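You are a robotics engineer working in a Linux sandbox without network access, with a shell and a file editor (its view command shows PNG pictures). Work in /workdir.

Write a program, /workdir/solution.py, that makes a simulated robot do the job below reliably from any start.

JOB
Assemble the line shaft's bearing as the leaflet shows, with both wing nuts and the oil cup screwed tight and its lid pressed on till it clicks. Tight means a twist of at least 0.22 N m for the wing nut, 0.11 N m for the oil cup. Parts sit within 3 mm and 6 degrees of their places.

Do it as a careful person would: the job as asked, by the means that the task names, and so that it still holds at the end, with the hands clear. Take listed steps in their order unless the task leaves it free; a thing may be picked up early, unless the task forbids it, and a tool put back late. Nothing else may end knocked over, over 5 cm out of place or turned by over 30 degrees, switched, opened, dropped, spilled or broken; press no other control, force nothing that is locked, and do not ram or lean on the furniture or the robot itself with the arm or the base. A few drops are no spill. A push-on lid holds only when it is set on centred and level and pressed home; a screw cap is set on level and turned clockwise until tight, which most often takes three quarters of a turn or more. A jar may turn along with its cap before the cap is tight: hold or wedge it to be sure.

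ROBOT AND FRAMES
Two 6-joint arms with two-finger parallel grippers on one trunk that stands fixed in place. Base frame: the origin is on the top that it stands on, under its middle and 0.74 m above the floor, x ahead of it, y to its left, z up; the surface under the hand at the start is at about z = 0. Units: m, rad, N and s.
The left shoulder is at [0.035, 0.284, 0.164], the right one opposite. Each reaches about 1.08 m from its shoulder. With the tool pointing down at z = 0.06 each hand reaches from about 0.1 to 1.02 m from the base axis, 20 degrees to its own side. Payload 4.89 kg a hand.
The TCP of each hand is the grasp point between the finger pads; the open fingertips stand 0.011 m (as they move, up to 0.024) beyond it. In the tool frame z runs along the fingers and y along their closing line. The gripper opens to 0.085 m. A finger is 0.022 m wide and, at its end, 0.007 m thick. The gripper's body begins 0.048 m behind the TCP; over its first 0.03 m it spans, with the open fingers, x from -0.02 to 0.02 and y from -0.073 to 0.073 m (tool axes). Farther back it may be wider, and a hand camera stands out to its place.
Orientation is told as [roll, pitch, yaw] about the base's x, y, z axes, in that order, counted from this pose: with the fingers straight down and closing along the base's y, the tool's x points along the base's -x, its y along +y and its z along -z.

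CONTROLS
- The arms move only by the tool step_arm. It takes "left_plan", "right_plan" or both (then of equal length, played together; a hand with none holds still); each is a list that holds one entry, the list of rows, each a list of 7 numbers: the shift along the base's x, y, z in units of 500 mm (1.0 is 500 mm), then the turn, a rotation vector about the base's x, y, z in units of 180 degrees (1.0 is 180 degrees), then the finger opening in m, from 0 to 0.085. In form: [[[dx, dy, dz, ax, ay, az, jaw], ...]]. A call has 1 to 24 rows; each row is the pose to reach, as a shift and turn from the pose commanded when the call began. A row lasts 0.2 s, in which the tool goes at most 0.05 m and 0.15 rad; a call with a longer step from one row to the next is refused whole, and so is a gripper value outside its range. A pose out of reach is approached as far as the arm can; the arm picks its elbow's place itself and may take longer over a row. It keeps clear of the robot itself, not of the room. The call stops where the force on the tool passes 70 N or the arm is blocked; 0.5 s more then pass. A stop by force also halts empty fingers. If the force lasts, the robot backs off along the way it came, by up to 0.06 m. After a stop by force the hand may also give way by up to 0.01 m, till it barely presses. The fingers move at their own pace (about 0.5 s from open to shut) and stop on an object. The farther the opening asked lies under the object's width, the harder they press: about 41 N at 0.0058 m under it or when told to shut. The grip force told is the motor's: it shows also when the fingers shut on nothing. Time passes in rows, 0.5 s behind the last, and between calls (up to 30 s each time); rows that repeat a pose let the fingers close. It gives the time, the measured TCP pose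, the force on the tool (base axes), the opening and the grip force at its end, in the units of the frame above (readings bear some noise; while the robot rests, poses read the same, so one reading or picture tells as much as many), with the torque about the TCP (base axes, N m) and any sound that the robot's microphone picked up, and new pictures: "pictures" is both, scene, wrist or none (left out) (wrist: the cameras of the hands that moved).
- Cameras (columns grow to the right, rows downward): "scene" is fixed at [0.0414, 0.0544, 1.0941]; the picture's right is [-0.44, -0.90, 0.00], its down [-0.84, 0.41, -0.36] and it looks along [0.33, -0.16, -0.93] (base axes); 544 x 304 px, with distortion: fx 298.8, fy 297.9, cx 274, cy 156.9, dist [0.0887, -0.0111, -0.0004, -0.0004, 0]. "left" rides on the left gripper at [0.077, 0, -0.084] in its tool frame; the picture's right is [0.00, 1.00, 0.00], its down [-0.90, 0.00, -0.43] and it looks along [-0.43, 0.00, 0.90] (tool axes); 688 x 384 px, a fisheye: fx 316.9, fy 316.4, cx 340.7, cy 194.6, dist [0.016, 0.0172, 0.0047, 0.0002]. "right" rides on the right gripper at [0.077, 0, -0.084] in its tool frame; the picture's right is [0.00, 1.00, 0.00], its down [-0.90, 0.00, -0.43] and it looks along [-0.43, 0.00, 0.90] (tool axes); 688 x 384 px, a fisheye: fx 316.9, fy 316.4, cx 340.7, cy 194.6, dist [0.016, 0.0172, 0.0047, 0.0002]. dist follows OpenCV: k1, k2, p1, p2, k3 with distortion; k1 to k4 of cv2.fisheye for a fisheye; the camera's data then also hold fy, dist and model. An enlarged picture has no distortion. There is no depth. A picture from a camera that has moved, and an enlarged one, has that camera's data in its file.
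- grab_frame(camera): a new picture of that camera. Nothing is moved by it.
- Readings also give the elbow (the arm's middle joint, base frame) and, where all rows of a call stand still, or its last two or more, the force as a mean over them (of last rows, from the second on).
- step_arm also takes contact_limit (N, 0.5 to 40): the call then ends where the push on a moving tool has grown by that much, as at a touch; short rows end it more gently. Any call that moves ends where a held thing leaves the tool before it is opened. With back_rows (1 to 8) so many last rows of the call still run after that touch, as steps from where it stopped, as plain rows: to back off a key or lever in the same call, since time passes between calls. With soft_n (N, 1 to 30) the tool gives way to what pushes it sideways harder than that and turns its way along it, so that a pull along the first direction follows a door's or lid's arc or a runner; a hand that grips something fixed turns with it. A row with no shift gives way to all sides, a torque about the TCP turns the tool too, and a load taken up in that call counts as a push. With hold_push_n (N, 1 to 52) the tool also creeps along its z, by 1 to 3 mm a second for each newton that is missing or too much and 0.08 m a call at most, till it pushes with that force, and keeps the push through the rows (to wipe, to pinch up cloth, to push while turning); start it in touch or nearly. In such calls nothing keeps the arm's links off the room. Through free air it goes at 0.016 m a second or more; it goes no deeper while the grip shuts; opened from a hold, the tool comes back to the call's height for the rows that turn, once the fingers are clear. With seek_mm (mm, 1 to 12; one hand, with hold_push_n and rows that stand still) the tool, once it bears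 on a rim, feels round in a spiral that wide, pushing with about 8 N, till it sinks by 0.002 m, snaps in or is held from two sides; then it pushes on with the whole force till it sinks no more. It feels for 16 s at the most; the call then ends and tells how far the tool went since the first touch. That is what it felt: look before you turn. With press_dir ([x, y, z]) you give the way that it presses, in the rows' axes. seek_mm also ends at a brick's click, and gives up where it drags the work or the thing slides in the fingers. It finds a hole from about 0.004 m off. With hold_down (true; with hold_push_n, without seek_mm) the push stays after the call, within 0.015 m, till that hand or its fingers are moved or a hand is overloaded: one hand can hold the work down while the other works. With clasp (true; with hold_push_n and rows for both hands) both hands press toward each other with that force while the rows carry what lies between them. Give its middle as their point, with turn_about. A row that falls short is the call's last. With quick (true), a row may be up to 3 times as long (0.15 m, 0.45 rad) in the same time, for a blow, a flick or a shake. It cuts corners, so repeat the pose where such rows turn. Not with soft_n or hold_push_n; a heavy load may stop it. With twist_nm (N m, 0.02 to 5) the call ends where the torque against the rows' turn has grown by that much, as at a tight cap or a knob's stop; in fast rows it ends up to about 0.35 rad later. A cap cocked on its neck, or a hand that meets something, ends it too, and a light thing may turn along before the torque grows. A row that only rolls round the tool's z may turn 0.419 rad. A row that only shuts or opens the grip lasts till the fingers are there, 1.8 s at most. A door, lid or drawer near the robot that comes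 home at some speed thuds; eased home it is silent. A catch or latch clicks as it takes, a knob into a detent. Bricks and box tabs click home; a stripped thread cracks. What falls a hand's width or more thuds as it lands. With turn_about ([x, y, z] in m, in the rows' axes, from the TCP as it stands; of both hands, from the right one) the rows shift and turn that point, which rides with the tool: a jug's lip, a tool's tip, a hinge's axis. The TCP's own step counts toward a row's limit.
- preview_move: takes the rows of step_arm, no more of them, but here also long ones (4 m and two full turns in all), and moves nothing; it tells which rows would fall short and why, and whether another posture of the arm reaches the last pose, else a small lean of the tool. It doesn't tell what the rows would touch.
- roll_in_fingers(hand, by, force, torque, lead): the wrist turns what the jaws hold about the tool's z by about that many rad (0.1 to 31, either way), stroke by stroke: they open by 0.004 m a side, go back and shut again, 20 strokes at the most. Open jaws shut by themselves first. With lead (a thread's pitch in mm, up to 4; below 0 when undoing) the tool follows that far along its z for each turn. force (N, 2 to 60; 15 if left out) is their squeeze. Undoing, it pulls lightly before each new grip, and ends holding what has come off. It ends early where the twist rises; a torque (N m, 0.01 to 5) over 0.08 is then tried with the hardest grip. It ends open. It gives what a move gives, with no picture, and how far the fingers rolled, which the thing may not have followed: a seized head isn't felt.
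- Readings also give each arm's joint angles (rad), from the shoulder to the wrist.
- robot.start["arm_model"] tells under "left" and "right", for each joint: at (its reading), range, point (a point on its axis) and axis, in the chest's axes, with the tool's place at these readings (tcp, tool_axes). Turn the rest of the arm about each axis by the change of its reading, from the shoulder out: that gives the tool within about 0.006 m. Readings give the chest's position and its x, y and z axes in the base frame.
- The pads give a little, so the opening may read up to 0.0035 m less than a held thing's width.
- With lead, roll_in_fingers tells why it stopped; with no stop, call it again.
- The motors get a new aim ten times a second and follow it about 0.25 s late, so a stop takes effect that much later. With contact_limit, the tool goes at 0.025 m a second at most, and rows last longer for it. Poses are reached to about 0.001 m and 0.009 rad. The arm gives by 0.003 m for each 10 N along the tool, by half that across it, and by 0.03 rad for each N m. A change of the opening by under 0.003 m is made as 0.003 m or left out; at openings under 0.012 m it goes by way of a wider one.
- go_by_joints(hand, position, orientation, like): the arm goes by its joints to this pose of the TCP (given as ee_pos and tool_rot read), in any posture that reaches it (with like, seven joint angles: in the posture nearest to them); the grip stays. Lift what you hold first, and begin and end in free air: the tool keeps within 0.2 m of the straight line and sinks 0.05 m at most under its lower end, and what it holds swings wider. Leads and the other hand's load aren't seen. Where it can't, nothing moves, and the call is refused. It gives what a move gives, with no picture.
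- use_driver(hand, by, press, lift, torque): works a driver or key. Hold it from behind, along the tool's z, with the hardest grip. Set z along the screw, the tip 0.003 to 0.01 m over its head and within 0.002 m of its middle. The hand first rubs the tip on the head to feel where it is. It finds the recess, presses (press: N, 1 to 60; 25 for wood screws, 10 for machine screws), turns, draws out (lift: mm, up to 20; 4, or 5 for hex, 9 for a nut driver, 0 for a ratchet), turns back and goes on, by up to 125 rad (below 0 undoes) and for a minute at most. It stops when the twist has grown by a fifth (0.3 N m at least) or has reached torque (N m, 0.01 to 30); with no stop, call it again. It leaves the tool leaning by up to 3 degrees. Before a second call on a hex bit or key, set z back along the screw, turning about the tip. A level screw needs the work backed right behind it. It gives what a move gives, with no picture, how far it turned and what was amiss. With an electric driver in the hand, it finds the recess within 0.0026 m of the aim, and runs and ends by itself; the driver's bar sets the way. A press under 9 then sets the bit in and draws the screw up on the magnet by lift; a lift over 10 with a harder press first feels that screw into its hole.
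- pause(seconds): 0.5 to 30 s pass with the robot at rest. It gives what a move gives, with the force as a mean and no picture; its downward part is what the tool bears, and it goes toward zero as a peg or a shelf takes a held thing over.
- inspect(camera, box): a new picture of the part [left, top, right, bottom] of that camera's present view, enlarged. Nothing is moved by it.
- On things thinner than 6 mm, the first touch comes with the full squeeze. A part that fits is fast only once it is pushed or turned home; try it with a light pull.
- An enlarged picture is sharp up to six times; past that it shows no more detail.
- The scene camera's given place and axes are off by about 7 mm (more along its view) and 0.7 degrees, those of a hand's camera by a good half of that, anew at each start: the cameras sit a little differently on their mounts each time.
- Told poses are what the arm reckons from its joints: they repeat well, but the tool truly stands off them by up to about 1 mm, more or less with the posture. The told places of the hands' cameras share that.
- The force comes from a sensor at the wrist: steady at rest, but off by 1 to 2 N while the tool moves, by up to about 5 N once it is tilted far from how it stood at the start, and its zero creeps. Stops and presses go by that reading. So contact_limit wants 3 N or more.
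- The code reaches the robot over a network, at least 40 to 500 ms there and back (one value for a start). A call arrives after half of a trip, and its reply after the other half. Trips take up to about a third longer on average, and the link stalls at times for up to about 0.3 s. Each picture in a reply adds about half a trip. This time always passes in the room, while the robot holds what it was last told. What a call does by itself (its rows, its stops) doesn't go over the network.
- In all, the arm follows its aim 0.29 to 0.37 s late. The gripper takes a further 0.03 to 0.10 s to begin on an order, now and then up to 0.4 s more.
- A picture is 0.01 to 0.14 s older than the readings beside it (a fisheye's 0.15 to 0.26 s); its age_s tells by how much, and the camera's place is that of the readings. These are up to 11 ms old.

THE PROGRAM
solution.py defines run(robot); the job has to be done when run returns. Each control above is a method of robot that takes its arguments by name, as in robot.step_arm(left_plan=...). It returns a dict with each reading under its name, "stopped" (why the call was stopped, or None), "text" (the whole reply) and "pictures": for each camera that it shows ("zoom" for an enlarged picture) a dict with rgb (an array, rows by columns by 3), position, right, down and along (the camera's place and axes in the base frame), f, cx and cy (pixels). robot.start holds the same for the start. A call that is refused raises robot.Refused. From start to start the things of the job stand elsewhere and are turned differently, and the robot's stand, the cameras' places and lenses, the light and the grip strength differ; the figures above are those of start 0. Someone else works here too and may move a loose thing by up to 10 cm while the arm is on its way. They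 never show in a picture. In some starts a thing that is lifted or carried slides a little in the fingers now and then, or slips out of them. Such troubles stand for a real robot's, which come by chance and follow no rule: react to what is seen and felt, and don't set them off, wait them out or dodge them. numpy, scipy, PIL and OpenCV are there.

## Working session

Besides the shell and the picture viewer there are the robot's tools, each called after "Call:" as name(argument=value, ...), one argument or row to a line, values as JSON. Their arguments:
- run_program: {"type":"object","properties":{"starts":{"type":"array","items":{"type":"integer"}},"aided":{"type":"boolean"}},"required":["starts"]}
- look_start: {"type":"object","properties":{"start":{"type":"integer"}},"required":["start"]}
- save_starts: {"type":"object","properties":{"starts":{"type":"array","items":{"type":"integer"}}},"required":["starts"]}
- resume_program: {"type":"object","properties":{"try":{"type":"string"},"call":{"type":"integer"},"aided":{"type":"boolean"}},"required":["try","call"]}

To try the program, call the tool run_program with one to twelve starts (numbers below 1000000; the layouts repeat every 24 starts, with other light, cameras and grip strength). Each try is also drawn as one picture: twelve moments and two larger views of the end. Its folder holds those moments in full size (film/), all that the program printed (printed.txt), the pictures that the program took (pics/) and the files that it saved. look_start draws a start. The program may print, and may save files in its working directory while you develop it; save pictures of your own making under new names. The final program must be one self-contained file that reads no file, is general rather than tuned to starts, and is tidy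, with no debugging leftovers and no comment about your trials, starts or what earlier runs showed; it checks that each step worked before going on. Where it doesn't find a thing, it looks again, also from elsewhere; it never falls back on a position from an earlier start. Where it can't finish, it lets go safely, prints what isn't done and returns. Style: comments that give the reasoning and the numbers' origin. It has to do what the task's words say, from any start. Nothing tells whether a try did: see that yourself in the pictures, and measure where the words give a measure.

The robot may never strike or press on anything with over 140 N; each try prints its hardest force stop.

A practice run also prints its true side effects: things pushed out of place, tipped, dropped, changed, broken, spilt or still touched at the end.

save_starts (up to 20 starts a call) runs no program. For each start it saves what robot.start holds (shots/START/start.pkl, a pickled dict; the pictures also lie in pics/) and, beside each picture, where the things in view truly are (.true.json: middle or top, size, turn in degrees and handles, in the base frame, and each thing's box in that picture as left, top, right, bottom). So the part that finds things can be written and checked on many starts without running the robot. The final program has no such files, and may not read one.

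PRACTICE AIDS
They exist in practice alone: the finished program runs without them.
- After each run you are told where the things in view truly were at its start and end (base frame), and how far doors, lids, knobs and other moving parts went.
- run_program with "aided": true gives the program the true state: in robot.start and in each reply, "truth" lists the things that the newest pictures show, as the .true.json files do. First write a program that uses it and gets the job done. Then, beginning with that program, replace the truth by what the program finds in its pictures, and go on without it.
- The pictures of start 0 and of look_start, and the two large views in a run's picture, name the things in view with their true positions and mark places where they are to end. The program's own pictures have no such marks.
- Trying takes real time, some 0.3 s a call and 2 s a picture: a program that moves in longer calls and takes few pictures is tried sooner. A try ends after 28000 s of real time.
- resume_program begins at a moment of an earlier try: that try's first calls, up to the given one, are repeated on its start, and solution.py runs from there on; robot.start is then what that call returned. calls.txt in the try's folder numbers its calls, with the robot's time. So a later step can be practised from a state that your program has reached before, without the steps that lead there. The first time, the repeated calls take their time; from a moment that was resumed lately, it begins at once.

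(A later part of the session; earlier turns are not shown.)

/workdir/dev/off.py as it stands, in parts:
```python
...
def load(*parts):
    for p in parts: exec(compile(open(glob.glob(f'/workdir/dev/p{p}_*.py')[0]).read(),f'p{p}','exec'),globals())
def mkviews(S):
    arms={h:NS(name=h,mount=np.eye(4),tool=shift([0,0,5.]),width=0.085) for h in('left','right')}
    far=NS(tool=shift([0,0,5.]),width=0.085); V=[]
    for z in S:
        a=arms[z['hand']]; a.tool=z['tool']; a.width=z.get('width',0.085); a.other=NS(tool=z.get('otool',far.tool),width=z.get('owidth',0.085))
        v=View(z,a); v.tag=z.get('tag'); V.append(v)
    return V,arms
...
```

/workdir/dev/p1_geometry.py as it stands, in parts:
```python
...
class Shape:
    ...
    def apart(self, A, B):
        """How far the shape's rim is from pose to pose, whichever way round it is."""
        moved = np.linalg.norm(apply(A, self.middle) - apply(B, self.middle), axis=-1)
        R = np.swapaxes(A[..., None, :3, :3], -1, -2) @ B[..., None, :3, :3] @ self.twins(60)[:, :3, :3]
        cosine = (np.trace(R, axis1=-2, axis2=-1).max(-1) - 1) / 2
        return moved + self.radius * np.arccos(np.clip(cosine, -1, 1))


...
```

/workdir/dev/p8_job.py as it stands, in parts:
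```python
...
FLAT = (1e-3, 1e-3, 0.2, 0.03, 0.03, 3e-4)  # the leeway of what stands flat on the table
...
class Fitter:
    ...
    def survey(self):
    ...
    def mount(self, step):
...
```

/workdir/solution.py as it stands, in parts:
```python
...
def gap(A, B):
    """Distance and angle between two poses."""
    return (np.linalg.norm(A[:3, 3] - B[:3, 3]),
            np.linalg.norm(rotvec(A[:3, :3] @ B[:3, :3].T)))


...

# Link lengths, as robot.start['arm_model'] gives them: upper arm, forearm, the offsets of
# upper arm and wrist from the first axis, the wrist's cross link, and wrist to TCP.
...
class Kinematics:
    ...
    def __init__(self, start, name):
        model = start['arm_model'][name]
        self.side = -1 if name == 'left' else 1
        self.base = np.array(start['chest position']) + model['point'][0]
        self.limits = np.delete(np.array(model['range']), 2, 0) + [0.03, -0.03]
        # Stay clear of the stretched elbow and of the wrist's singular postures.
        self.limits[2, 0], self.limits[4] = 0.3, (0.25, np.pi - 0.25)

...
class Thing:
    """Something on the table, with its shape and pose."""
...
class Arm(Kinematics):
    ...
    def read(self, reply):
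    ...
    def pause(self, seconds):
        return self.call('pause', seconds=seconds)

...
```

```bash
cd /workdir; cat dev/p7_grasp.py; cat dev/fake.py dev/sets.py dev/off.py tmp/a.py dev/collect.py
```

```text
# ----------------------------------------------------------- choosing a grasp

def stretch(a, b):
    """Points on a line in a part's x-z plane, in mm."""
    return np.linspace((a[0], 0, a[1]), (b[0], 0, b[1]), 9) * MM


def cross_patch(half, low, high):
    return np.vstack([stretch((-half, (low + high) / 2), (half, (low + high) / 2)), stretch((0, low), (0, high))])


# Where the pads can take each part: the directions of closing (degrees round its z axis from
# its y axis), the width there in mm, and the patch that should lie between the pads.
PINCHES = {
    'brass': [([0], 51.8, cross_patch(7, -23, -14)), ([90], 38, cross_patch(8, -7, -1))],
    'shaft': [([0], 25, stretch((0, -9), (0, 9)))],
    'spacer': [([0], 26, stretch((0, 1), (0, 11)))],
    'yoke': [(range(0, 180, 15), 28, stretch((0, 24), (0, 38))), ([0], 39.4, cross_patch(9, 10, 20))],
    'nut': [([0], 19, stretch((0, 3), (0, 11))), ([90], 43.8, stretch((0, 12.5), (0, 21)))],
    'cup': [(range(0, 60, 15), 29.8, stretch((0, 19), (0, 37)))],
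    'lid': [([0], 14, stretch((0, 13), (0, 20)))],
}
PAD_HALF = 0.011


class Grasps:
    """The ways to hold a kind of part. tools[twin, way, variant] is the tool's pose in the
    part's frame: a way is a pinch and a slant of the fingers, and its variants differ in
    where on the pads the part lies."""

    def __init__(self, kind):
        shape = shapes()[kind]
        beyond, aside = (a.ravel() * MM for a in np.meshgrid(np.arange(0, 12.1, 1.5), [0, -4, 4, -7, 7]))
        tools, widths, costs, axial = [], [], [], []
        for directions, width, patch in PINCHES[kind]:
            width, middle = width * MM, patch.mean(0)
            for direction, slant in itertools.product(np.radians(directions), circle(24)):
                facing = spin(direction * Z) @ shift(middle) @ spin(slant * Y) @ pose(DOWN)
                T = facing @ shift(np.c_[aside, 0 * aside, beyond - fingertip(width)])
                on_pad = apply(inv(T) @ spin(direction * Z), patch)
                inside = np.minimum(fingertip(width) - on_pad[..., 2], PAD_HALF + MM - np.abs(on_pad[..., 0]))
                cover = np.clip((inside - MM) / (3 * MM), 0, 1).mean(1)
                # Only the pads may touch the part, and only where they are meant to.
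                skin = apply(inv(T), shape.skin)
                free = ((gripper_distance(width, skin, skip=4).min(1) > 2 * MM)
                        & (shape.distance(apply(T, pad_points(width, 7))).min(1) > -1.1 * MM)
                        & (shape.distance(apply(T, pad_points(width + 2 * RELEASE, 7))).min(1) > 1.5 * MM))
                cost = np.where(free & (cover > 0.35), 2 * (1 - cover) + 30 * np.abs(aside) + 10 * beyond, np.inf)
                if np.isfinite(cost).any():
                    tools.append(T), widths.append(width), costs.append(cost)
                    axial.append((slant == 0) & (aside == 0) & (width < 0.035))
        self.tools = shape.twins()[:, None, None] @ np.array(tools)
        self.width, self.cost, self.axial = np.array(widths), np.array(costs), np.array(axial)


grasps = functools.cache(Grasps)


@functools.cache
def pad_points(jaw, across=3):
    """Points on the ends of the two pads."""
    x, y, z = np.meshgrid(np.linspace(-PAD_HALF, PAD_HALF, across), [0, 0.007], np.linspace(0, 0.02, across))
    one = np.c_[x.ravel(), y.ravel() + jaw / 2, fingertip(jaw) - z.ravel()]
    return np.vstack([one, one * (1, -1, 1)])


def hand_gap(tool, jaw, things):
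    """The least distance of the hand from the table and the things."""
    least = distance_from(things, apply(tool, gripper_points(jaw)), 0.01).min()
    for thing in things:
        if thing.distance(tool[:3, 3]) < 0.15:
            least = min(least, gripper_distance(jaw, apply(inv(tool) @ thing.T, thing.shape.skin)).min())
    return least


def back(tool, by):
    return tool @ shift(-by * Z)


def tightness(room):
    """The cost of passing so close to something. The arm's own error is about 1 mm."""
    return np.where(room > 0.4 * MM, np.maximum(0, 1 - room / (4 * MM)) ** 2, np.inf)


def rate_roughly(arm, kind, T, things, spare):
    """The cost of every grasp on a part at this pose, by reach, slant and room for the pads."""
    table = grasps(kind)
    tools = T @ table.tools
    tilt = angle(tools[:, :, 0, :3, 2], -Z)
    cost = np.where((tilt < 1.25)[..., None], table.cost + 1.2 * tilt[..., None] ** 2, np.inf)
    q = arm.solve(tools[:, :, 0])
    with np.errstate(invalid='ignore'):
        body = np.nan_to_num(arm.self_clearance(arm.spheres(q)[1]), nan=-1)
    cost += np.where(body > -0.01, 40 * np.maximum(0, 0.025 - body), np.inf)[..., None]
    for width in set(table.width):
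        k = np.isfinite(cost) & (table.width == width)[:, None]
        if k.any():
            points = np.vstack([pad_points(width), pad_points(width + 2 * spare)])
            cost[k] += tightness(distance_from(things, apply(tools[k], points), 0.005).min(1))
    return cost


def rate_closely(arm, tool, width, spare, things, part):
    """The cost of coming in along the fingers with so much spare opening a side, and shutting."""
    way = np.array([back(tool, by) for by in (0, 0.012, 0.025, STAND_OFF)])
    q = arm.solve(way)
    if np.isnan(q).any():
        return np.inf
    body, links, _ = arm.clearances(q, things, alone=True)
    if body.min() < -0.01 or links.min() < 0.008:
        return np.inf
    jaw = min(WIDE, width + 2 * spare)
    room = min([hand_gap(tool, width, things)] + [hand_gap(T, jaw, things + [part]) for T in way])
    return float(tightness(room)) + 40 * max(0, 0.025 - body.min())


STAND_OFF = 0.05  # the last stretch to a grasp is made straight, after a look from its start
SPARES = (0.006, 0.003)  # opening to spare at each side of a part: usually, and in a tight spot
RELEASE = 0.003

Pick = collections.namedtuple('Pick', 'cost arm grasp width spare way')


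def best_ways(cost, count):
    """Indices of the cheapest grasps, one variant of each way."""
    variant, least = cost.argmin(-1), cost.min(-1)
    order = np.argsort(least, axis=None)[:count]
    return [(t, w, variant[t, w]) for t, w in zip(*np.unravel_index(order, least.shape)) if np.isfinite(least[t, w])]


def picks(arm, part, things, later=0.0, count=12, shun=()):
    """The best ways for an arm to pick a part up; 'later' is what each will cost afterwards."""
    table, things = grasps(part.kind), [t for t in things if t is not part]
    cost = rate_roughly(arm, part.kind, part.T, things, SPARES[1]) + later
    for tool in shun:
        cost += 1.5 * np.exp(-np.square(part.T @ table.tools - tool)[..., :3, :3].sum((-1, -2)) / 0.3)
    found = []
    for index in best_ways(cost, 150):
        grasp, width = table.tools[index], table.width[index[1]]
        extra, spare = min((rate_closely(arm, part.T @ grasp, width, s, things, part), s) for s in SPARES)
        if np.isfinite(extra):
            found.append(Pick(cost[index] + extra, arm, grasp, width, spare, index[1]))
        if len(found) == count:
            break
    return sorted(found, key=lambda pick: pick.cost)


def hands_apart(giver, taker):
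    """The least gap between two hands on one part, while one comes in and the other leaves."""
    least = np.inf
    for a, b in ((giver, taker), (taker, giver)):
        points = np.vstack([gripper_points(a.width + 2 * SPARES[1]) - by * Z for by in (0, 0.02)]
                           + [gripper_points(a.width)])
        least = min(least, gripper_distance(b.width, apply(inv(b.grasp) @ a.grasp, points[::2])).min())
    return least


def meeting(giver, taker, part, things):
    """The cost of the best pose in the air for a part to change hands in, and that pose. It is
    kept low, so that the part would not fall far."""
    line = unit(giver.grasp[:3, 2] - taker.grasp[:3, 2])
    own = frame(taker.grasp[:3, 0] + 0.1 * taker.grasp[:3, 1], line, part.shape.middle)
    towards = -np.sign(giver.arm.base[1])
    lines = unit([(x, towards, z) for x in (-0.6, 0, 0.6) for z in (-0.4, 0, 0.4)])
    places = np.array(list(itertools.product((0.28, 0.36, 0.44), (-0.2, -0.1, 0, 0.1, 0.2), (0.14, 0.19, 0.26))))
    poses = shift(places)[:, None, None] @ frame(X, lines)[:, None] @ spin(circle(12)[:, None] * Z) @ inv(own)
    poses = poses.reshape(-1, 4, 4)
    q = [pick.arm.solve(back(poses @ pick.grasp, by)) for pick in (giver, taker) for by in (0, PARTING)]
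    valid = ~np.isnan(q).any((0, 2))
    poses, q = poses[valid], np.array(q)[:, valid]
    cost = 4 * poses[:, 2, 3] + sum(0.5 * (a[:, 4] - np.pi / 2) ** 2 + 0.05 * np.abs(a[:, 5]) for a in q[::2])
    order = np.argsort(cost)[:900]
    for batch in np.array_split(order, len(order) // 30 + 1):
        good = np.ones(len(batch), bool)
        for pick, postures in zip((giver, giver, taker, taker), q[:, batch]):
            if good.any():
                body, links, hand = pick.arm.clearances(postures[good], things, alone=True)
                good[good] = (body > 0.02) & (links > 0.035) & (hand > 0.035)
        a, b = (pick.arm.spheres(postures[batch])[1] for pick, postures in zip((giver, taker), q[::2]))
        apart = np.linalg.norm(a[:, :, None] - b[:, None], axis=-1) - Arm.RADII[:, None] - Arm.RADII
        apart[:, 36:, 36:] = np.inf  # the hands themselves are checked by their boxes
        for k in batch[good & (apart.min((1, 2)) > 0.04)]:
            return cost[k], poses[k]
    return np.inf, None


PARTING = 0.07  # how far a hand stands back from a part in the other hand
exec(open('dev/sets.py').read()); load(7,8)
def world(f):
    d=pickle.load(open(f.replace('shots','cal'),'rb')); start=pickle.load(open('shots/0/start.pkl','rb'))
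    F=Fitter(NS(start=start)); F.base.part=Thing('pedestal',d['ped'],FLAT); F.things+=[F.base.part]+[Thing(k,T) for k,T in d['big'].items()]+[Thing(p[0],p[2]) for p in d['parts']]
    lb=d['big']['left board']; F.things.append(Thing('brass',lb@pose(DOWN@turn(np.pi/2*Z),(0.035,0.002,0.01))))
    return F
exec(open('dev/off.py').read()); load(1,2,3,4,5,6)
KIND={'half brass':'brass','collared shaft':'shaft','boxwood spacer':'spacer','iron yoke':'yoke','wing nut':'nut','oil cup':'cup','oil cup lid':'lid'}
RUNS=sorted(glob.glob('runs/009_*/shots.pkl')+glob.glob('runs/010_*/shots.pkl'))
def dataset(f,cal=True):
    S=pickle.load(open(f,'rb')); V,arms=mkviews(S)
    for v,z in zip(V,S): v.truth=z['truth'] or []
    c=f.replace('shots','cal')
    if cal and os.path.exists(c):
        d=pickle.load(open(c,'rb'))
        for h in arms: arms[h].mount=d[h]
    return V,arms
def truth_of(views,name,near=None):
    c=[t for v in views for t in v.truth if t['name']==name]
    if near is not None: c.sort(key=lambda t:np.linalg.norm(np.subtract(t['centre'],near)))
    return c[0] if c else None
# offline helpers: load the program's parts and recorded pictures
import pickle, glob, time, sys, os, json
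from types import SimpleNamespace as NS
def load(*parts):
    for p in parts: exec(compile(open(glob.glob(f'/workdir/dev/p{p}_*.py')[0]).read(),f'p{p}','exec'),globals())
def mkviews(S):
    arms={h:NS(name=h,mount=np.eye(4),tool=shift([0,0,5.]),width=0.085) for h in('left','right')}
    far=NS(tool=shift([0,0,5.]),width=0.085); V=[]
    for z in S:
        a=arms[z['hand']]; a.tool=z['tool']; a.width=z.get('width',0.085); a.other=NS(tool=z.get('otool',far.tool),width=z.get('owidth',0.085))
        v=View(z,a); v.tag=z.get('tag'); V.append(v)
    return V,arms
def overlay(v,things,size=None,crop=True,off=None,gamma=0.7,others=()):
    im=np.uint8(255*(v.rgb[:,:,::-1]/255.)**gamma).copy(); allp=[]
    for t in things:
        e=Edges(v,t.shape,t.T,others,most=1500); 
        if len(e.points): allp.append(v.project(apply(t.T,e.points)+(0 if off is None else off)))
    P=np.concatenate(allp) if allp else np.array([[0,0],[687,687.]])
    c=(P.min(0)+P.max(0))/2; h=(P.max(0)-P.min(0)).max()*0.6+5
    if not crop: c=np.array([344,344.]); h=344
    size=size or 688; k=size/2/h
    im=cv2.warpAffine(im,np.array([[k,0,size/2-k*c[0]],[0,k,size/2-k*c[1]]]),(size,size),flags=cv2.INTER_LINEAR)
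    for p in (P-c)*k+size/2: cv2.circle(im,(int(p[0]*16),int(p[1]*16)),10,(255,255,0),-1,cv2.LINE_AA,4)
    return im
def sheet(ims,cols,name='tmp/v.png'):
    ims=list(ims)
    while len(ims)%cols: ims.append(ims[0]*0)
    cv2.imwrite(name,np.vstack([np.hstack(ims[i:i+cols]) for i in range(0,len(ims),cols)]))
exec(open('dev/fake.py').read())
t0=time.time()
for k in PINCHES: g=grasps(k); print(k,g.tools.shape,np.isfinite(g.cost).sum(),(g.axial&np.isfinite(g.cost)).sum(),round(time.time()-t0,1))
for f in RUNS[:int(sys.argv[1])]:
    F=world(f); print(f)
    for step in F.steps:
        parts=F.loose(step.kind)
        if not parts: print('  none',step.name); step.part=Thing(step.kind,step.target); F.things.append(step.part); continue
        part=min(parts,key=lambda t: angle(t.T[:3,2],step.target[:3,2])*(not t.shape.flips)); t0=time.time()
        try:
            p,t,w=F.plan(step,part); T=part.T@p.grasp
            s=f'{p.arm.name} w{p.width*1000:.0f} sp{p.spare*1000:.0f} cost{p.cost:.1f} tilt{np.degrees(angle(T[:3,2],-Z)):.0f}'
            if t: s+=f' -> w{t.width*1000:.0f} at {np.round(w[:3,3],2)} spread{np.degrees(angle(p.grasp[:3,2],t.grasp[:3,2])):.0f}'
            q=t or p; ways=F.placings(q.arm,step,part,inv(q.grasp),q.width); s+=f' place {[round(float(c),1) for c,_ in ways]} tilt{np.degrees(angle(ways[0][1][:3,2],-Z)):.0f}' if ways else ' NOPLACE'
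        except Trouble as e: s=str(e).upper()
        print(f'  {step.name:17s} {np.round(part.middle,3)} t{np.degrees(angle(part.T[:3,2],Z)):.0f} {s} ({time.time()-t0:.1f}s)')
        part.T=step.target; step.part=part
import pickle, time
class Spy:
    def __init__(s,r): s.r=r; s.start=r.start; s.Refused=r.Refused; s.shots=[]; s.tag=None; s.arms=None; s.truth={}
    def __getattr__(s,n): return getattr(s.r,n)
    def inspect(s,camera,box):
        o=s.r.inspect(camera=camera,box=box); a=s.arms[camera]
        z=dict(o['pictures']['zoom']); z.update(hand=camera,tool=a.tool,width=a.width,otool=a.other.tool,owidth=a.other.width,tag=s.tag,truth=o.get('truth'),q=a.q)
        s.shots.append(z); return o
def run(robot):
    robot=Spy(robot); things=[]; t0=time.time()
    L,R=Arm(robot,'left',things),Arm(robot,'right',things); L.other,R.other=R,L; robot.arms={'left':L,'right':R}
    things+= [Thing('leaflet',shift([0.53,y,0])) for y in(-0.15,0.15)]
    ped=[t for t in robot.start['truth'] if t['name']=='bearing pedestal']
    try:
        for A in (L,R): A.line(pose(DOWN,[min(0.45,A.tool[0,3]),A.tool[1,3],max(A.tool[2,3],0.34)]))
        R.travel(pose(DOWN,[0.35,-0.55,0.35]))
        for A in (L,R):
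            s=-A.side; robot.tag='wide'
            for eye,at,yaw in (([0.28,0.40,0.42],[0.30,0.38,0],0),([0.40,0.30,0.42],[0.33,0.31,0],-1.57),([0.34,0.04,0.42],[0.31,0.06,0],-2.4),([0.22,0.12,0.40],[0.36,0.12,0],0.3)):
                eye=np.array(eye)*(1,s,1); at=np.array(at)*(1,s,1)
                A.travel(frame(heading(np.array(s*yaw)),at-eye,eye)@inv(LENS)); A.pause(SETTLE); A.picture(at,1.0)
            seen={}
            for z in robot.shots:
                for t in z['truth'] or []: seen[t['name'],tuple(t['centre'])]=t
            ped=[t for t in seen.values() if t['name']=='bearing pedestal'][-1]; P=np.array(ped['centre'])
            if A is L: things.append(Thing('pedestal',pose(turn(np.radians(ped['yaw'])*Z),P*(1,1,0))))
            robot.tag='ped'
            for sight,yaw in (([0.5,0,-1],0),([0,0,-1],1.4),([0,-0.8,-1],-1.57)):
                sight=unit(sight)*(1,s,1); eye=P-0.28*sight
                try: A.travel(frame(heading(np.array(s*yaw)),sight,eye)@spin(-0.1*X)@inv(LENS)); A.pause(SETTLE); A.picture(P,0.135)
                except Trouble as e: print('ped',e)
            parts=[t for t in seen.values() if t['name'] in (('half brass','collared shaft','boxwood spacer') if A is L else ('iron yoke','wing nut','oil cup','oil cup lid')) and t['tilt']<179]
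            parts.sort(key=lambda t:abs(t['centre'][1]))
            for t in parts:
                robot.tag=(t['name'],t['centre']); P=np.array(t['centre']); half=max(t['size'])/2+0.025
                try:
                    v=A.look(P,half,slants=(0,0.3,0.55))
                    A.look(P,half,slants=(0,0.3,0.55),cost=lambda T:10.0*(angle(apply(T,LENS[:3,3])-P,v.eye-P)<0.5))
                except Trouble as e: print(t['name'],e)
            if A is L: L.travel(pose(DOWN,[0.35,0.55,0.35]))
    finally:
        pickle.dump(robot.shots,open('shots.pkl','wb')); print('real',time.time()-t0,len(robot.shots))
```

```bash
cd /workdir; cat dev/p8_job.py
```

```text
# -------------------------------------------------------------------- the job

class Step:
    """One part and where it goes: on which thing, at which pose (mm) in that thing's frame,
    and from how far above (mm) it has to come straight down."""

    def __init__(self, name, kind, on, place, hover, attitude=np.eye(3), short=0):
        self.name, self.kind, self.on = name, kind, on
        self.place, self.hover, self.short = pose(attitude, np.array(place) * MM), hover * MM, short * MM
        self.part = None

    @property
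    def target(self):
        return self.on.part.T @ self.place


def leaflet_steps():
    """The leaflet's steps, in its order."""
    base = Step('pedestal', 'pedestal', None, (0, 0, 0), 0)
    yoke = Step('yoke', 'yoke', base, (0, 0, 77.2), 29)
    cup = Step('oil cup', 'cup', yoke, (0, 0, 32.3), 12)
    studs = (('first', -60), ('second', 60))
    return base, [
        Step('lower half brass', 'brass', base, (0, 0, 65), 25),
        # The fingers must reach past the shaft's middle, which will lie level with the
        # brass's top. So it is let go just above its groove.
        Step('shaft', 'shaft', base, (0, 0, 64.8), 22, turn(np.pi / 2 * X), short=4.5),
        Step('upper half brass', 'brass', base, (0, 0, 65), 22, DOWN),
        *[Step(f'{nth} spacer', 'spacer', base, (x, 0, 65.2), 41) for nth, x in studs], yoke,
        *[Step(f'{nth} wing nut', 'nut', base, (x, 0, 89), 17) for nth, x in studs], cup,
        Step('lid', 'lid', cup, (0, 0, 32), 12)]


SCREWED = {'nut': 0.22, 'cup': 0.11}  # N m, from the task
FIRM = 0.007  # the jaws give their full force from 5.8 mm under a thing's width
FLAT = (1e-3, 1e-3, 0.2, 0.03, 0.03, 3e-4)  # the leeway of what stands flat on the table
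CLEAR = 0.52  # the match of a part seen close up; a wrong pose or part gives less


class Fitter:
    def __init__(self, robot):
        self.things = []
        self.arms = left, right = [Arm(robot, name, self.things) for name in ('left', 'right')]
        left.other, right.other = right, left
        self.base, self.steps = leaflet_steps()
        self.shunned = []

    # ---- looking

    def park(self, arm):
        arm.travel(pose(DOWN, (0.33, np.sign(arm.base[1]) * 0.5, 0.33)))

    def aim_camera(self, arm, eye, sight, yaw, at, half):
        """A picture from a set place, given for the left hand and mirrored for the right."""
        mirror = np.array([1, -arm.side, 1])
        arm.travel(frame(heading(np.array(yaw * mirror[1])), sight * mirror, eye) @ inv(LENS))
        arm.pause(SETTLE)
        return arm.picture(at, half)

    def overview(self, arm):
        """Wide pictures of the arm's half of the table, from above everything on it."""
        views = []
        for eye, at, yaw in (((0.28, 0.40), (0.30, 0.38), 0), ((0.40, 0.30), (0.33, 0.31), -1.57),
                             ((0.34, 0.04), (0.31, 0.06), -2.4), ((0.22, 0.12), (0.36, 0.12), 0.3)):
            eye, at, mirror = np.r_[eye, 0.42], np.r_[at, 0], (1, -arm.side, 1)
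            views.append(self.aim_camera(arm, eye * mirror, at - eye, yaw, at * mirror, 1.0))
        return views

    def standing(self, kind, views, around, span):
        """A large thing that stands flat on the table."""
        found = [Thing(kind, T * [[1], [1], [1], [1]], FLAT) for T in search(kind, views, np.array(around), span, floor=0, count=3)]
        for thing in found:
            thing.T[2, 3] = 0
            fit([thing], views, np.array([20, 16, 12, 10, 8, 6, 4, 3, 3]) * MM)
        best = max(found, key=lambda t: t.match)
        if best.match < 0.5:
            raise Trouble(f'the {kind} is not found')
        return best

    def survey(self):
        left, right = self.arms
        for arm in self.arms:
            arm.line(pose(DOWN, (min(0.45, arm.tool[0, 3]), arm.tool[1, 3], max(0.34, arm.tool[2, 3]))))
        wide, near = [], []
        for arm in self.arms:
            self.park(arm.other)
            views = self.overview(arm)
            if arm is left:
                self.base.part = self.standing('pedestal', views[2:], (0.3, 0), 0.22)
                self.things += [self.base.part, self.standing('leaflet', views, (0.56, 0), 0.24)]
            self.things.append(self.standing(arm.name + ' board', views, (0.3, -0.28 * arm.side), 0.2))
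            middle = self.base.part.middle
            for sight, yaw in (((0.5, 0, -1), 0), ((0, 0, -1), 1.4), ((0, -0.8, -1), -1.57)):
                eye = middle - 0.28 * unit(sight) * (1, -arm.side, 1)
                with contextlib.suppress(Trouble):
                    near.append(self.aim_camera(arm, eye, unit(sight), yaw, middle, 0.135))
            wide += views
        fit([self.base.part], near, np.array([12, 10, 8, 6, 5, 4, 3, 3, 2, 2, 1.5, 1.5, 1.2, 1.2, 1.2]) * MM, calibrate=True)
        fit(self.things[1:], wide, np.array([10, 8, 6, 4, 3, 3]) * MM)
        self.things += identify(wide, self.things, [s.kind for s in self.steps], self.open_places(clues(wide, self.things)))

    def open_places(self, places):
        feet = [(arm.base[:2], 0.085) for arm in self.arms] + [((0, 0), 0.11)]
        return [c for c in places if all(np.linalg.norm(c[0][:2] - at) > radius for at, radius in feet)]

    def others(self, thing):
        return [t for t in self.things if t is not thing]

    def loose(self, kind):
        mounted = [s.part for s in self.steps]
        return [t for t in self.things if t.kind == kind and t not in mounted]

    def examine(self, part):
        """Two close looks at a part that lies on the table, from different sides."""
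        arm = min(self.arms, key=lambda a: np.linalg.norm(a.base - part.middle))
        self.park(arm.other)
        middle, half = part.middle, part.shape.radius + 0.02
        views = [arm.look(middle, half)]
        views.append(arm.look(middle, half, cost=lambda tools: 10.0 * (
            angle(apply(tools, LENS[:3, 3]) - middle, views[0].eye - middle) < 0.5)))
        seen = locate(part.kind, views, middle, 0.014, self.others(part))
        if seen.match < CLEAR:
            self.things.remove(part)
            raise Trouble(f'the {part.kind} is not where it was seen')
        part.T = seen.T
        return views

    # ---- fetching

    def placing_costs(self, arm, step, part):
        """What each grasp would cost in setting the part in its place, turned the best way."""
        table = grasps(step.kind)
        cost = rate_roughly(arm, step.kind, shift(step.short * Z) @ step.target, self.others(part), RELEASE)
        if step.kind in SCREWED:
            cost = np.where(table.axial, cost, np.inf)
        return cost

    def placings(self, arm, step, part, grip, width):
        """Tool poses that set the part, held so, in its place; the best first."""
        tools = shift(step.short * Z) @ step.target @ part.shape.twins() @ inv(grip)
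        ghost = Thing(step.kind, shift(step.short * Z) @ step.target)
        q = arm.solve(tools)
        # The camera should face away from the other arm, which watches from the far side.
        cost = np.nan_to_num(0.3 * np.abs(q[:, 5]) / np.pi + 0.4 * (1 + arm.side * tools[:, 1, 0]), nan=np.inf)
        found = []
        for k in np.argsort(cost):
            if np.isfinite(cost[k]) and len(found) < 3:
                extra = rate_closely(arm, tools[k], width, RELEASE, self.others(part), ghost)
                if np.isfinite(extra) and not np.isnan(arm.solve(shift((step.hover + 0.03) * Z) @ tools[k])).any():
                    found.append((cost[k] + extra, tools[k]))
        return sorted(found, key=lambda f: f[0])

    def plan(self, step, part):
        """The pick, and if the part has to change hands the second grasp and where."""
        table, direct = grasps(step.kind), []
        placing = {arm: self.placing_costs(arm, step, part) for arm in self.arms}
        for arm in self.arms:
            later = placing[arm].min(0) - np.where(np.isfinite(table.cost), table.cost, 0)
            far = 3 * np.linalg.norm(arm.base - part.middle)
            for pick in picks(arm, part, self.things, later, 5, self.shunned):
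                ways = self.placings(arm, step, part, inv(pick.grasp), pick.width)
                if ways:
                    direct.append((pick.cost + ways[0][0] + far, pick, None, None))
        if direct and min(d[0] for d in direct) < 6.5:
            return min(direct, key=lambda d: d[0])[1:]
        passed = []
        for arm in sorted(self.arms, key=lambda a: np.linalg.norm(a.base - part.middle)):
            best = placing[arm.other].min(0)
            takers = [Pick(best[w, v], arm.other, T, table.width[w], SPARES[1], w)
                      for _, w, v in best_ways(best[None], 5) for T in table.tools[:, w, v]]
            pairs = []
            for giver in picks(arm, part, self.things, 0.0, 16, self.shunned):
                for taker in takers:
                    spread = angle(giver.grasp[:3, 2], taker.grasp[:3, 2])
                    if spread > 1.4 and (room := hands_apart(giver, taker)) > 1.5 * MM:
                        pairs.append((giver.cost + taker.cost + tightness(room) + 0.5 * (spread - 2.2) ** 2, giver, taker))
            for cost, giver, taker in sorted(pairs, key=lambda p: p[0])[:12]:
                extra, where = meeting(giver, taker, part, self.others(part))
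                if where is not None:
                    passed.append((cost + extra + 2, giver, taker, where))
                if len(passed) == 3:
                    break
            if passed:
                break
        if not direct + passed:
            raise Trouble(f'no way to grasp the {part.kind}')
        return min(direct + passed, key=lambda d: d[0])[1:]

    def shut_on(self, pick, part):
        arm = pick.arm
        arm.set_jaw(pick.width - FIRM)
        arm.pause(0.5)
        if not -0.0045 < arm.width - pick.width < 0.003:
            arm.set_jaw(pick.width + 2 * pick.spare)
            arm.line(back(arm.aim, STAND_OFF))
            raise Trouble(f'the fingers shut to {arm.width:.4f} m on the {part.kind}')
        arm.held, arm.grip, arm.span = part, inv(pick.grasp), pick.width

    def pick_up(self, pick, part, views):
        arm = pick.arm
        self.park(arm.other)
        self.shunned.append(part.T @ pick.grasp)
        arm.jaw = WIDE
        arm.travel(back(part.T @ pick.grasp, STAND_OFF))
        arm.pause(SETTLE)
        # A last look, in case it was moved meanwhile.
        view, before = arm.picture(part.middle, part.shape.radius + 0.015), part.T
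        check = Thing(part.kind, part.T, (0.02,) * 3 + (0.001,) * 3)
        fit([check], [view], [2 * MM, 1.5 * MM, MM], self.others(part))
        if check.match < 0.4:
            raise Trouble(f'the {part.kind} has moved')
        fit([part], views + [view], [1.5 * MM, 1.2 * MM, MM], self.others(part))
        tool = shift(part.middle - apply(before, part.shape.middle)) @ before @ pick.grasp
        arm.set_jaw(pick.width + 2 * pick.spare)
        arm.line(back(tool, 0.025))
        arm.line(tool, 0.003, contact_limit=6)
        if gap(arm.aim, tool)[0] > 0.002:
            arm.line(back(arm.aim, STAND_OFF))
            raise Trouble(f'the fingers met something on the way to the {part.kind}')
        self.shut_on(pick, part)
        self.carry(arm, shift(0.04 * Z) @ arm.aim, 0.008)

    def carry(self, arm, T, step):
        reply = arm.line(T, step)
        if reply['stopped']:
            raise Trouble(reply['stopped'])

    def gauge(self, arm, views, mates=()):
        """Measure how the part lies in the hand. It may have turned about the pads or slid."""
        part, tried = arm.held, []
        pad = shift((fingertip(arm.span) - 0.006) * Z)
        for swing, deeper in ((0, 0), (0.15, 0), (-0.15, 0), (0, 0.004), (0, -0.004), (0.35, 0), (-0.35, 0)):
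            guess = Thing(part.kind, arm.tool @ pad @ pose(turn(swing * Y), deeper * Z) @ inv(pad) @ arm.grip)
            fit([guess], views, np.array([4, 3, 2.5, 2, 1.5, 1.2]) * MM, self.others(part))
            tried.append(guess)
            if guess.match > 0.72:
                break
        best = max(tried, key=lambda t: t.match)
        part.T = best.T
        fit([part, *mates], views, np.array([2.5, 2, 1.5, 1.2, 0.9, 0.9]) * MM, self.things)
        if part.match < 0.45:
            raise Trouble(f'the {part.kind} is not seen in the hand')
        arm.grip = inv(arm.tool) @ part.T

    def hand_over(self, giver, taker, where):
        a, b, part = giver.arm, taker.arm, giver.arm.held
        a.travel(where @ giver.grasp)
        b.jaw = WIDE
        b.travel(back(where @ taker.grasp, PARTING))
        b.pause(SETTLE)
        self.gauge(a, [arm.picture(part.middle, part.shape.radius + 0.015) for arm in (a, b)])
        a.line(where @ inv(a.grip))
        b.set_jaw(taker.width + 2 * SPARES[0])
        b.line(back(part.T @ taker.grasp, 0.03), 0.01)
        b.pause(SETTLE)
        self.gauge(a, [arm.picture(part.middle, part.shape.radius + 0.015) for arm in (a, b)])
        tool = part.T @ taker.grasp
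        b.line(back(tool, 0.025), 0.01)
        b.line(tool, 0.003, contact_limit=6)
        if gap(b.aim, tool)[0] > 0.002:
            b.line(back(b.aim, PARTING))
            raise Trouble('the hands met')
        self.shut_on(taker, part)
        a.held = None
        a.set_jaw(giver.width + 2 * SPARES[0])
        a.line(back(a.aim, PARTING), 0.01)

    def fetch(self, step):
        """Bring a part for this step into a hand, held so that it can be mounted."""
        parts = self.loose(step.kind)
        if not parts:
            raise Trouble(f'no {step.kind} is known')
        part = min(parts, key=lambda t: angle(t.T[:3, 2], step.target[:3, 2]) * (not t.shape.flips))
        views = self.examine(part)
        pick, taker, where = self.plan(step, part)
        self.pick_up(pick, part, views)
        if taker:
            self.hand_over(pick, taker, where)
        return (taker or pick).arm

    # ---- mounting

    def watch(self, arm, point, half):
        """A picture by the other arm, from the side that the working hand's camera can't see."""
        part, own = arm.held, unit(apply(arm.tool, LENS[:3, 3]) - point)
        skin = apply(part.T, part.shape.skin[::4])

        def cost(tools):
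            eyes = apply(tools, LENS[:3, 3])
            hidden = [hands_hide([(arm.tool, arm.width)], eye, skin).mean() for eye in eyes]
            return 1.5 * np.abs(unit(eyes - point) @ own) + 2 * np.array(hidden)
        return arm.other.look(point, half, 0.25, (0.8, 1.0, 1.2), cost)

    def line_up(self, arm, step):
        """Hold the part just over its place. Each camera sees part and place in one picture,
        so the arms' own errors drop out."""
        part = arm.held
        ways = self.placings(arm, step, part, arm.grip, arm.span)
        if not ways:
            raise Trouble(f'the {step.name} can not be set in as it is held')
        twin = inv(shift(step.short * Z) @ step.target) @ ways[0][1] @ arm.grip
        self.park(arm.other)
        arm.travel(shift((step.hover + 0.012) * Z) @ step.target @ twin @ inv(arm.grip))
        half = max(part.shape.radius + 0.02, 0.05)
        for n in range(4):
            point = (part.middle + apply(step.target, part.shape.middle)) / 2
            if n:
                arm.pause(SETTLE)
            views = [arm.other.picture(point, half) if n else self.watch(arm, point, half), arm.picture(point, half)]
            self.gauge(arm, views, [step.on.part])
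            tool = shift(step.hover * Z) @ step.target @ twin @ inv(arm.grip)
            off = part.shape.apart(part.T, tool @ arm.grip) if False else gap(arm.tool, tool)
            # The aim is moved by what is missing, as the arm stands a little off its aim.
            self.carry(arm, tool @ inv(arm.tool) @ arm.aim, 0.005)
            if off[0] < 0.5 * MM and off[1] < 0.015:
                break
        return half

    def lower(self, arm, by, limit=5):
        """Go down so far, or till the part bears. Gives how far it went."""
        start = arm.tool[2, 3]
        arm.line(shift(-by * Z) @ arm.aim, 0.002, contact_limit=limit)
        return start - arm.tool[2, 3]

    def let_go(self, arm):
        arm.held = None
        arm.set_jaw(arm.span + 2 * RELEASE)
        arm.line(back(arm.aim, STAND_OFF), 0.01)

    def set_in(self, arm, step):
        went = self.lower(arm, step.hover - step.short + 0.002)
        print('   went', went, 'of', step.hover - step.short, arm.force)
        self.let_go(arm)

    def mount(self, step):
        self.shunned = []
        arm = self.fetch(step)
        part = arm.held
        half = self.line_up(arm, step)
        self.set_in(arm, step)
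        step.part = part
        arm.pause(SETTLE)
        part.T = step.target
        views = [a.picture(part.middle, half) for a in self.arms]
        fit([part], views, np.array([5, 4, 3, 2, 1.5, 1.2, 1, 1, 1]) * MM, self.things)
        print('   placed', step.name, part.match, (part.middle - apply(step.target, part.shape.middle)) * 1000, part.shape.apart(part.T, step.target))
```

```bash
cd /workdir; ls runs; ls runs/010_start97 runs/010_start97/pics | head -30; head -20 runs/010_start97/calls.txt; cat runs/010_start97/printed.txt | head; python -c "
import pickle
S=pickle.load(open('runs/010_start97/shots.pkl','rb'))
for t in S[0]['truth']: print(t)
"; du -sh runs; df -h /workdir | tail -1
```

```text
002_start1
004_start0
005_start0
006_start0
007_start8
008_start2
009_start108
009_start109
010_start101
010_start103
010_start106
010_start107
010_start110
010_start113
010_start117
010_start118
010_start97
010_start99
runs/010_start97:
cal.pkl
calls.txt
film
film.png
pics
printed.txt
shots.pkl
solution.py

runs/010_start97/pics:
000_left.json
000_left.png
000_right.json
000_right.png
000_scene.json
000_scene.png
007_zoom.json
007_zoom.png
011_zoom.json
011_zoom.png
015_zoom.json
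015_zoom.png
021_zoom.json
021_zoom.png
024_zoom.json
024_zoom.png
028_zoom.json
028_zoom.png
033_zoom.json
1 2.5 s step_arm
2 4.5 s step_arm
3 6.9 s step_arm
4 9.4 s step_arm
5 11.3 s pause
6 11.7 s inspect
7 15.4 s step_arm
8 17.3 s pause
9 17.7 s inspect
10 20.3 s step_arm
11 22.2 s pause
12 22.6 s inspect
13 28.0 s step_arm
14 32.3 s step_arm
15 34.1 s pause
16 34.5 s inspect
17 36.6 s step_arm
18 38.5 s pause
19 38.9 s inspect
20 43.3 s step_arm
real 149.3321464061737 32
{'name': 'bearing pedestal', 'centre': [0.226, 0.044, 0.05], 'size': [0.24, 0.13, 0.1], 'yaw': -128.0, 'tilt': 0, 'foot_top_z': [0.0, 0.1]}
{'name': 'half brass', 'centre': [0.235, 0.232, 0.018], 'size': [0.05, 0.052, 0.025], 'yaw': -74.0, 'tilt': 12, 'foot_top_z': [0.0, 0.036]}
{'name': 'half brass', 'centre': [0.365, 0.337, 0.023], 'size': [0.05, 0.052, 0.025], 'yaw': 90.0, 'tilt': 180, 'foot_top_z': [0.01, 0.035]}
{'name': 'collared shaft', 'centre': [0.37, 0.273, 0.029], 'size': [0.036, 0.11, 0.036], 'yaw': -90.0, 'tilt': 3, 'foot_top_z': [0.011, 0.048]}
{'name': 'boxwood spacer', 'centre': [0.316, 0.218, 0.012], 'size': [0.024, 0.024, 0.012], 'yaw': -20.0, 'tilt': 37, 'foot_top_z': [-0.002, 0.027]}
{'name': 'boxwood spacer', 'centre': [0.259, 0.345, 0.016], 'size': [0.024, 0.024, 0.012], 'yaw': -56.0, 'tilt': 0, 'foot_top_z': [0.01, 0.022]}
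{'name': 'iron yoke', 'centre': [0.267, -0.221, 0.03], 'size': [0.15, 0.04, 0.039], 'yaw': 51.0, 'tilt': 0, 'foot_top_z': [0.01, 0.049]}
{'name': 'wing nut', 'centre': [0.389, -0.091, 0.009], 'size': [0.044, 0.018, 0.025], 'yaw': 13.0, 'tilt': 94, 'foot_top_z': [-0.007, 0.025]}
{'name': 'wing nut', 'centre': [0.403, -0.338, 0.007], 'size': [0.044, 0.018, 0.025], 'yaw': -180.0, 'tilt': 112, 'foot_top_z': [-0.006, 0.02]}
{'name': 'oil cup', 'centre': [0.503, -0.299, 0.015], 'size': [0.03, 0.03, 0.038], 'yaw': -48.0, 'tilt': 90, 'foot_top_z': [-0.003, 0.032]}
{'name': 'oil cup lid', 'centre': [0.323, -0.336, 0.015], 'size': [0.032, 0.032, 0.023], 'yaw': -74.0, 'tilt': 46, 'foot_top_z': [-0.006, 0.037]}
{'name': 'new carrot seed tin', 'centre': [0.42, -0.68, 0.141], 'size': [0.046, 0.044, 0.041], 'yaw': -74.0, 'tilt': 0, 'foot_top_z': [0.12, 0.161]}
{'name': 'stone dish', 'centre': [0.23, -0.7, 0.146], 'size': [0.11, 0.105, 0.051], 'yaw': -14.0, 'tilt': 0, 'foot_top_z': [0.12, 0.171]}
{'name': 'left bearing board', 'centre': [0.33, 0.335, 0.015], 'size': [0.22, 0.2, 0.029], 'yaw': -90.0, 'tilt': 0, 'foot_top_z': [0.0, 0.029]}
{'name': 'cabbage seed drawer', 'centre': [0.372, -0.735, -0.037], 'handles': [[0.491, -0.735, -0.044]], 'moves': 'slides', 'axis': [1.0, 0.0, 0.0], 'now': 0.0, 'shut_open': [0.0, 0.195]}
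{'name': 'bearing leaflet', 'centre': [0.583, 0.117, 0.133], 'size': [0.42, 0.193, 0.265], 'yaw': -92.0, 'tilt': 0, 'foot_top_z': [0.0, 0.265]}
1.1G	runs
/dev/vda        252G  2.6G   79G   4% /
```

```bash
cd /workdir; cat > dev/h.py <<'EOF'


# ======== development harness
import pickle, time, traceback, base64, zlib
KIND={'half brass':'brass','collared shaft':'shaft','boxwood spacer':'spacer','iron yoke':'yoke','wing nut':'nut','oil cup':'cup','oil cup lid':'lid','bearing pedestal':'pedestal'}
np.set_printoptions(precision=4,suppress=True,linewidth=200)
class Spy:
    def __init__(s,r,state):
        s.r=r; s.Refused=r.Refused; s.shots=[]; s.F=None; s.truth=[]; s.n=0; s.t=0; s.verbose=False; s.log=open('log.txt','w')
        s.start=dict(r.start)
        if state: s.start={**r.start,**state['start']}; s.n=state['n']
        s.truth=r.start.get('truth') or []
    def __getattr__(s,name):
        f=getattr(s.r,name)
        def call(**kw):
            o=f(**kw); s.n+=1; s.t=o.get('t',s.t)
            if o.get('truth'): s.truth=o['truth']
            if name=='inspect':
                a=s.F.arms[kw['camera']=='right']; z=dict(o['pictures']['zoom'])
                z.update(hand=a.name,tool=a.tool,width=a.width,otool=a.other.tool,owidth=a.other.width,n=s.n,truth=o.get('truth'),mount=a.mount,things=[(t.kind,t.T) for t in s.F.things])
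                s.shots.append(z); line=f'{s.n} inspect {a.name}'
            else:
                h=kw.get('hand') or ('left' if 'left_plan' in kw else 'right' if 'right_plan' in kw else None)
                line=f'{s.n} t{s.t:.1f} {name} '+' '.join(f'{k}={v if not k.endswith("plan") else len(v[0])}' for k,v in kw.items())
                for h in [h] if h else ['left','right']:
                    line+=f" | {np.round(o[h+'_ee_pos'],4)} F{np.round(o[h+'_contact_force'],1)} M{np.round(o[h+'_torque'],3)} w{o[h+'_gripper_width']} g{o[h+'_grip_force']}"
                words=[l for l in o['text'].split('\n') if not l.startswith(('t:','left_','right_','chest')) and l.strip()]
                if o['stopped'] or words: line+=f" STOP={o['stopped']} {words}"
            print(line,file=s.log,flush=True)
            if s.verbose: print('     ',line)
            return o
        return call
def true_error(robot,thing):
    c=[t for t in robot.truth if KIND.get(t['name'])==thing.kind]
    if not c: return 'no truth'
    t=min(c,key=lambda t:np.linalg.norm(t['centre']-thing.middle))
    return f"true-est {np.round((t['centre']-thing.middle)*1000,1)} tilt {t['tilt']} yaw {t['yaw']}"
def checkpoint(F,robot,name):
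    idx=lambda t: None if t is None else F.things.index(t)
    keep={k:robot.start[k] for k in('arm_model','chest position')}
    keep['pictures']={h:{**robot.start['pictures'][h],'rgb':np.zeros((384,688,3),np.uint8)} for h in('left','right')}
    st=dict(n=robot.n,start=keep,things=[(t.kind,t.T,t.leeway) for t in F.things],parts=[idx(s.part) for s in [F.base]+F.steps],
        arms=[dict(mount=a.mount,jaw=a.jaw,aim=a.aim,grip=a.grip,span=getattr(a,'span',0),held=idx(a.held),tool=a.tool,q=a.q,width=a.width) for a in F.arms])
    pickle.dump(st,open(f'cp_{name}.pkl','wb')); print(f'# checkpoint {name} at call {robot.n}, t {robot.t:.0f}, real {time.time()-T0:.0f}')
def restore(F,st):
    F.things+=[Thing(*t) for t in st['things']]
    for s,i in zip([F.base]+F.steps,st['parts']): s.part=None if i is None else F.things[i]
    for a,d in zip(F.arms,st['arms']):
        a.__dict__.update(d); a.held=None if d['held'] is None else F.things[d['held']]
def run(robot):
    global T0; T0=time.time()
    st=pickle.loads(zlib.decompress(base64.b64decode(STATE))) if STATE else None
    if st and 'left_ee_pos' not in robot.start: robot.start=robot.pause(seconds=0.5); st['n']+=1
    robot=Spy(robot,st); F=robot.F=Fitter(robot); F.robot=robot
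    if st: restore(F,st)
    try: experiment(F,robot)
    except Exception: traceback.print_exc(file=__import__('sys').stdout)
    finally:
        for z in robot.shots: z['rgb']=cv2.imencode('.png',z['rgb'])[1]
        pickle.dump(robot.shots,open('shots.pkl','wb')); print('real',round(time.time()-T0),'sim',robot.t,'pictures',len(robot.shots))
EOF
cat > mk.sh <<'EOF'
#!/bin/bash
# mk.sh experiment.py [checkpoint.pkl]
cd /workdir
cat dev/p[1-9]_*.py dev/h.py $1 > solution.py
if [ -n "$2" ]; then python - <<PY >> solution.py
import base64,zlib,pickle,sys
b=open('$2','rb').read(); print('STATE=%r'%base64.b64encode(zlib.compress(b)).decode()); print('resume at call',pickle.loads(b)['n'],file=sys.stderr)
PY
else echo "STATE=None" >> solution.py; fi
python -m py_compile solution.py
EOF
chmod +x mk.sh
cat > dev/e1.py <<'EOF'
def experiment(F,robot):
    if not F.things:
        F.survey()
        for t in F.things: print(t.kind,np.round(t.middle,3),round(t.match,2),true_error(robot,t))
        checkpoint(F,robot,'survey')
    for k,step in enumerate(F.steps[:6]):
        if step.part: continue
        print(step.name)
        F.mount(step); print('   ',true_error(robot,step.part))
        checkpoint(F,robot,str(k))
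EOF
python - <<'EOF'
import re
s=open('dev/p8_job.py').read()
s=s.replace("Thing(kind, T * [[1], [1], [1], [1]], FLAT)","Thing(kind, T, FLAT)").replace("part.shape.apart(part.T, tool @ arm.grip) if False else gap(arm.tool, tool)","gap(arm.tool, tool)\n            print('   line up', n, part.match, np.round(np.array(off) * 1000, 1))")
open('dev/p8_job.py','w').write(s)
s=open('dev/off.py').read()
s=s.replace("def mkviews(S):\n","def mkviews(S):\n    for z in S:\n        if z['rgb'].ndim<3: z['rgb']=cv2.imdecode(z['rgb'],1)\n")
open('dev/off.py','w').write(s)
EOF
./mk.sh dev/e1.py
```

```text
(no output)
```

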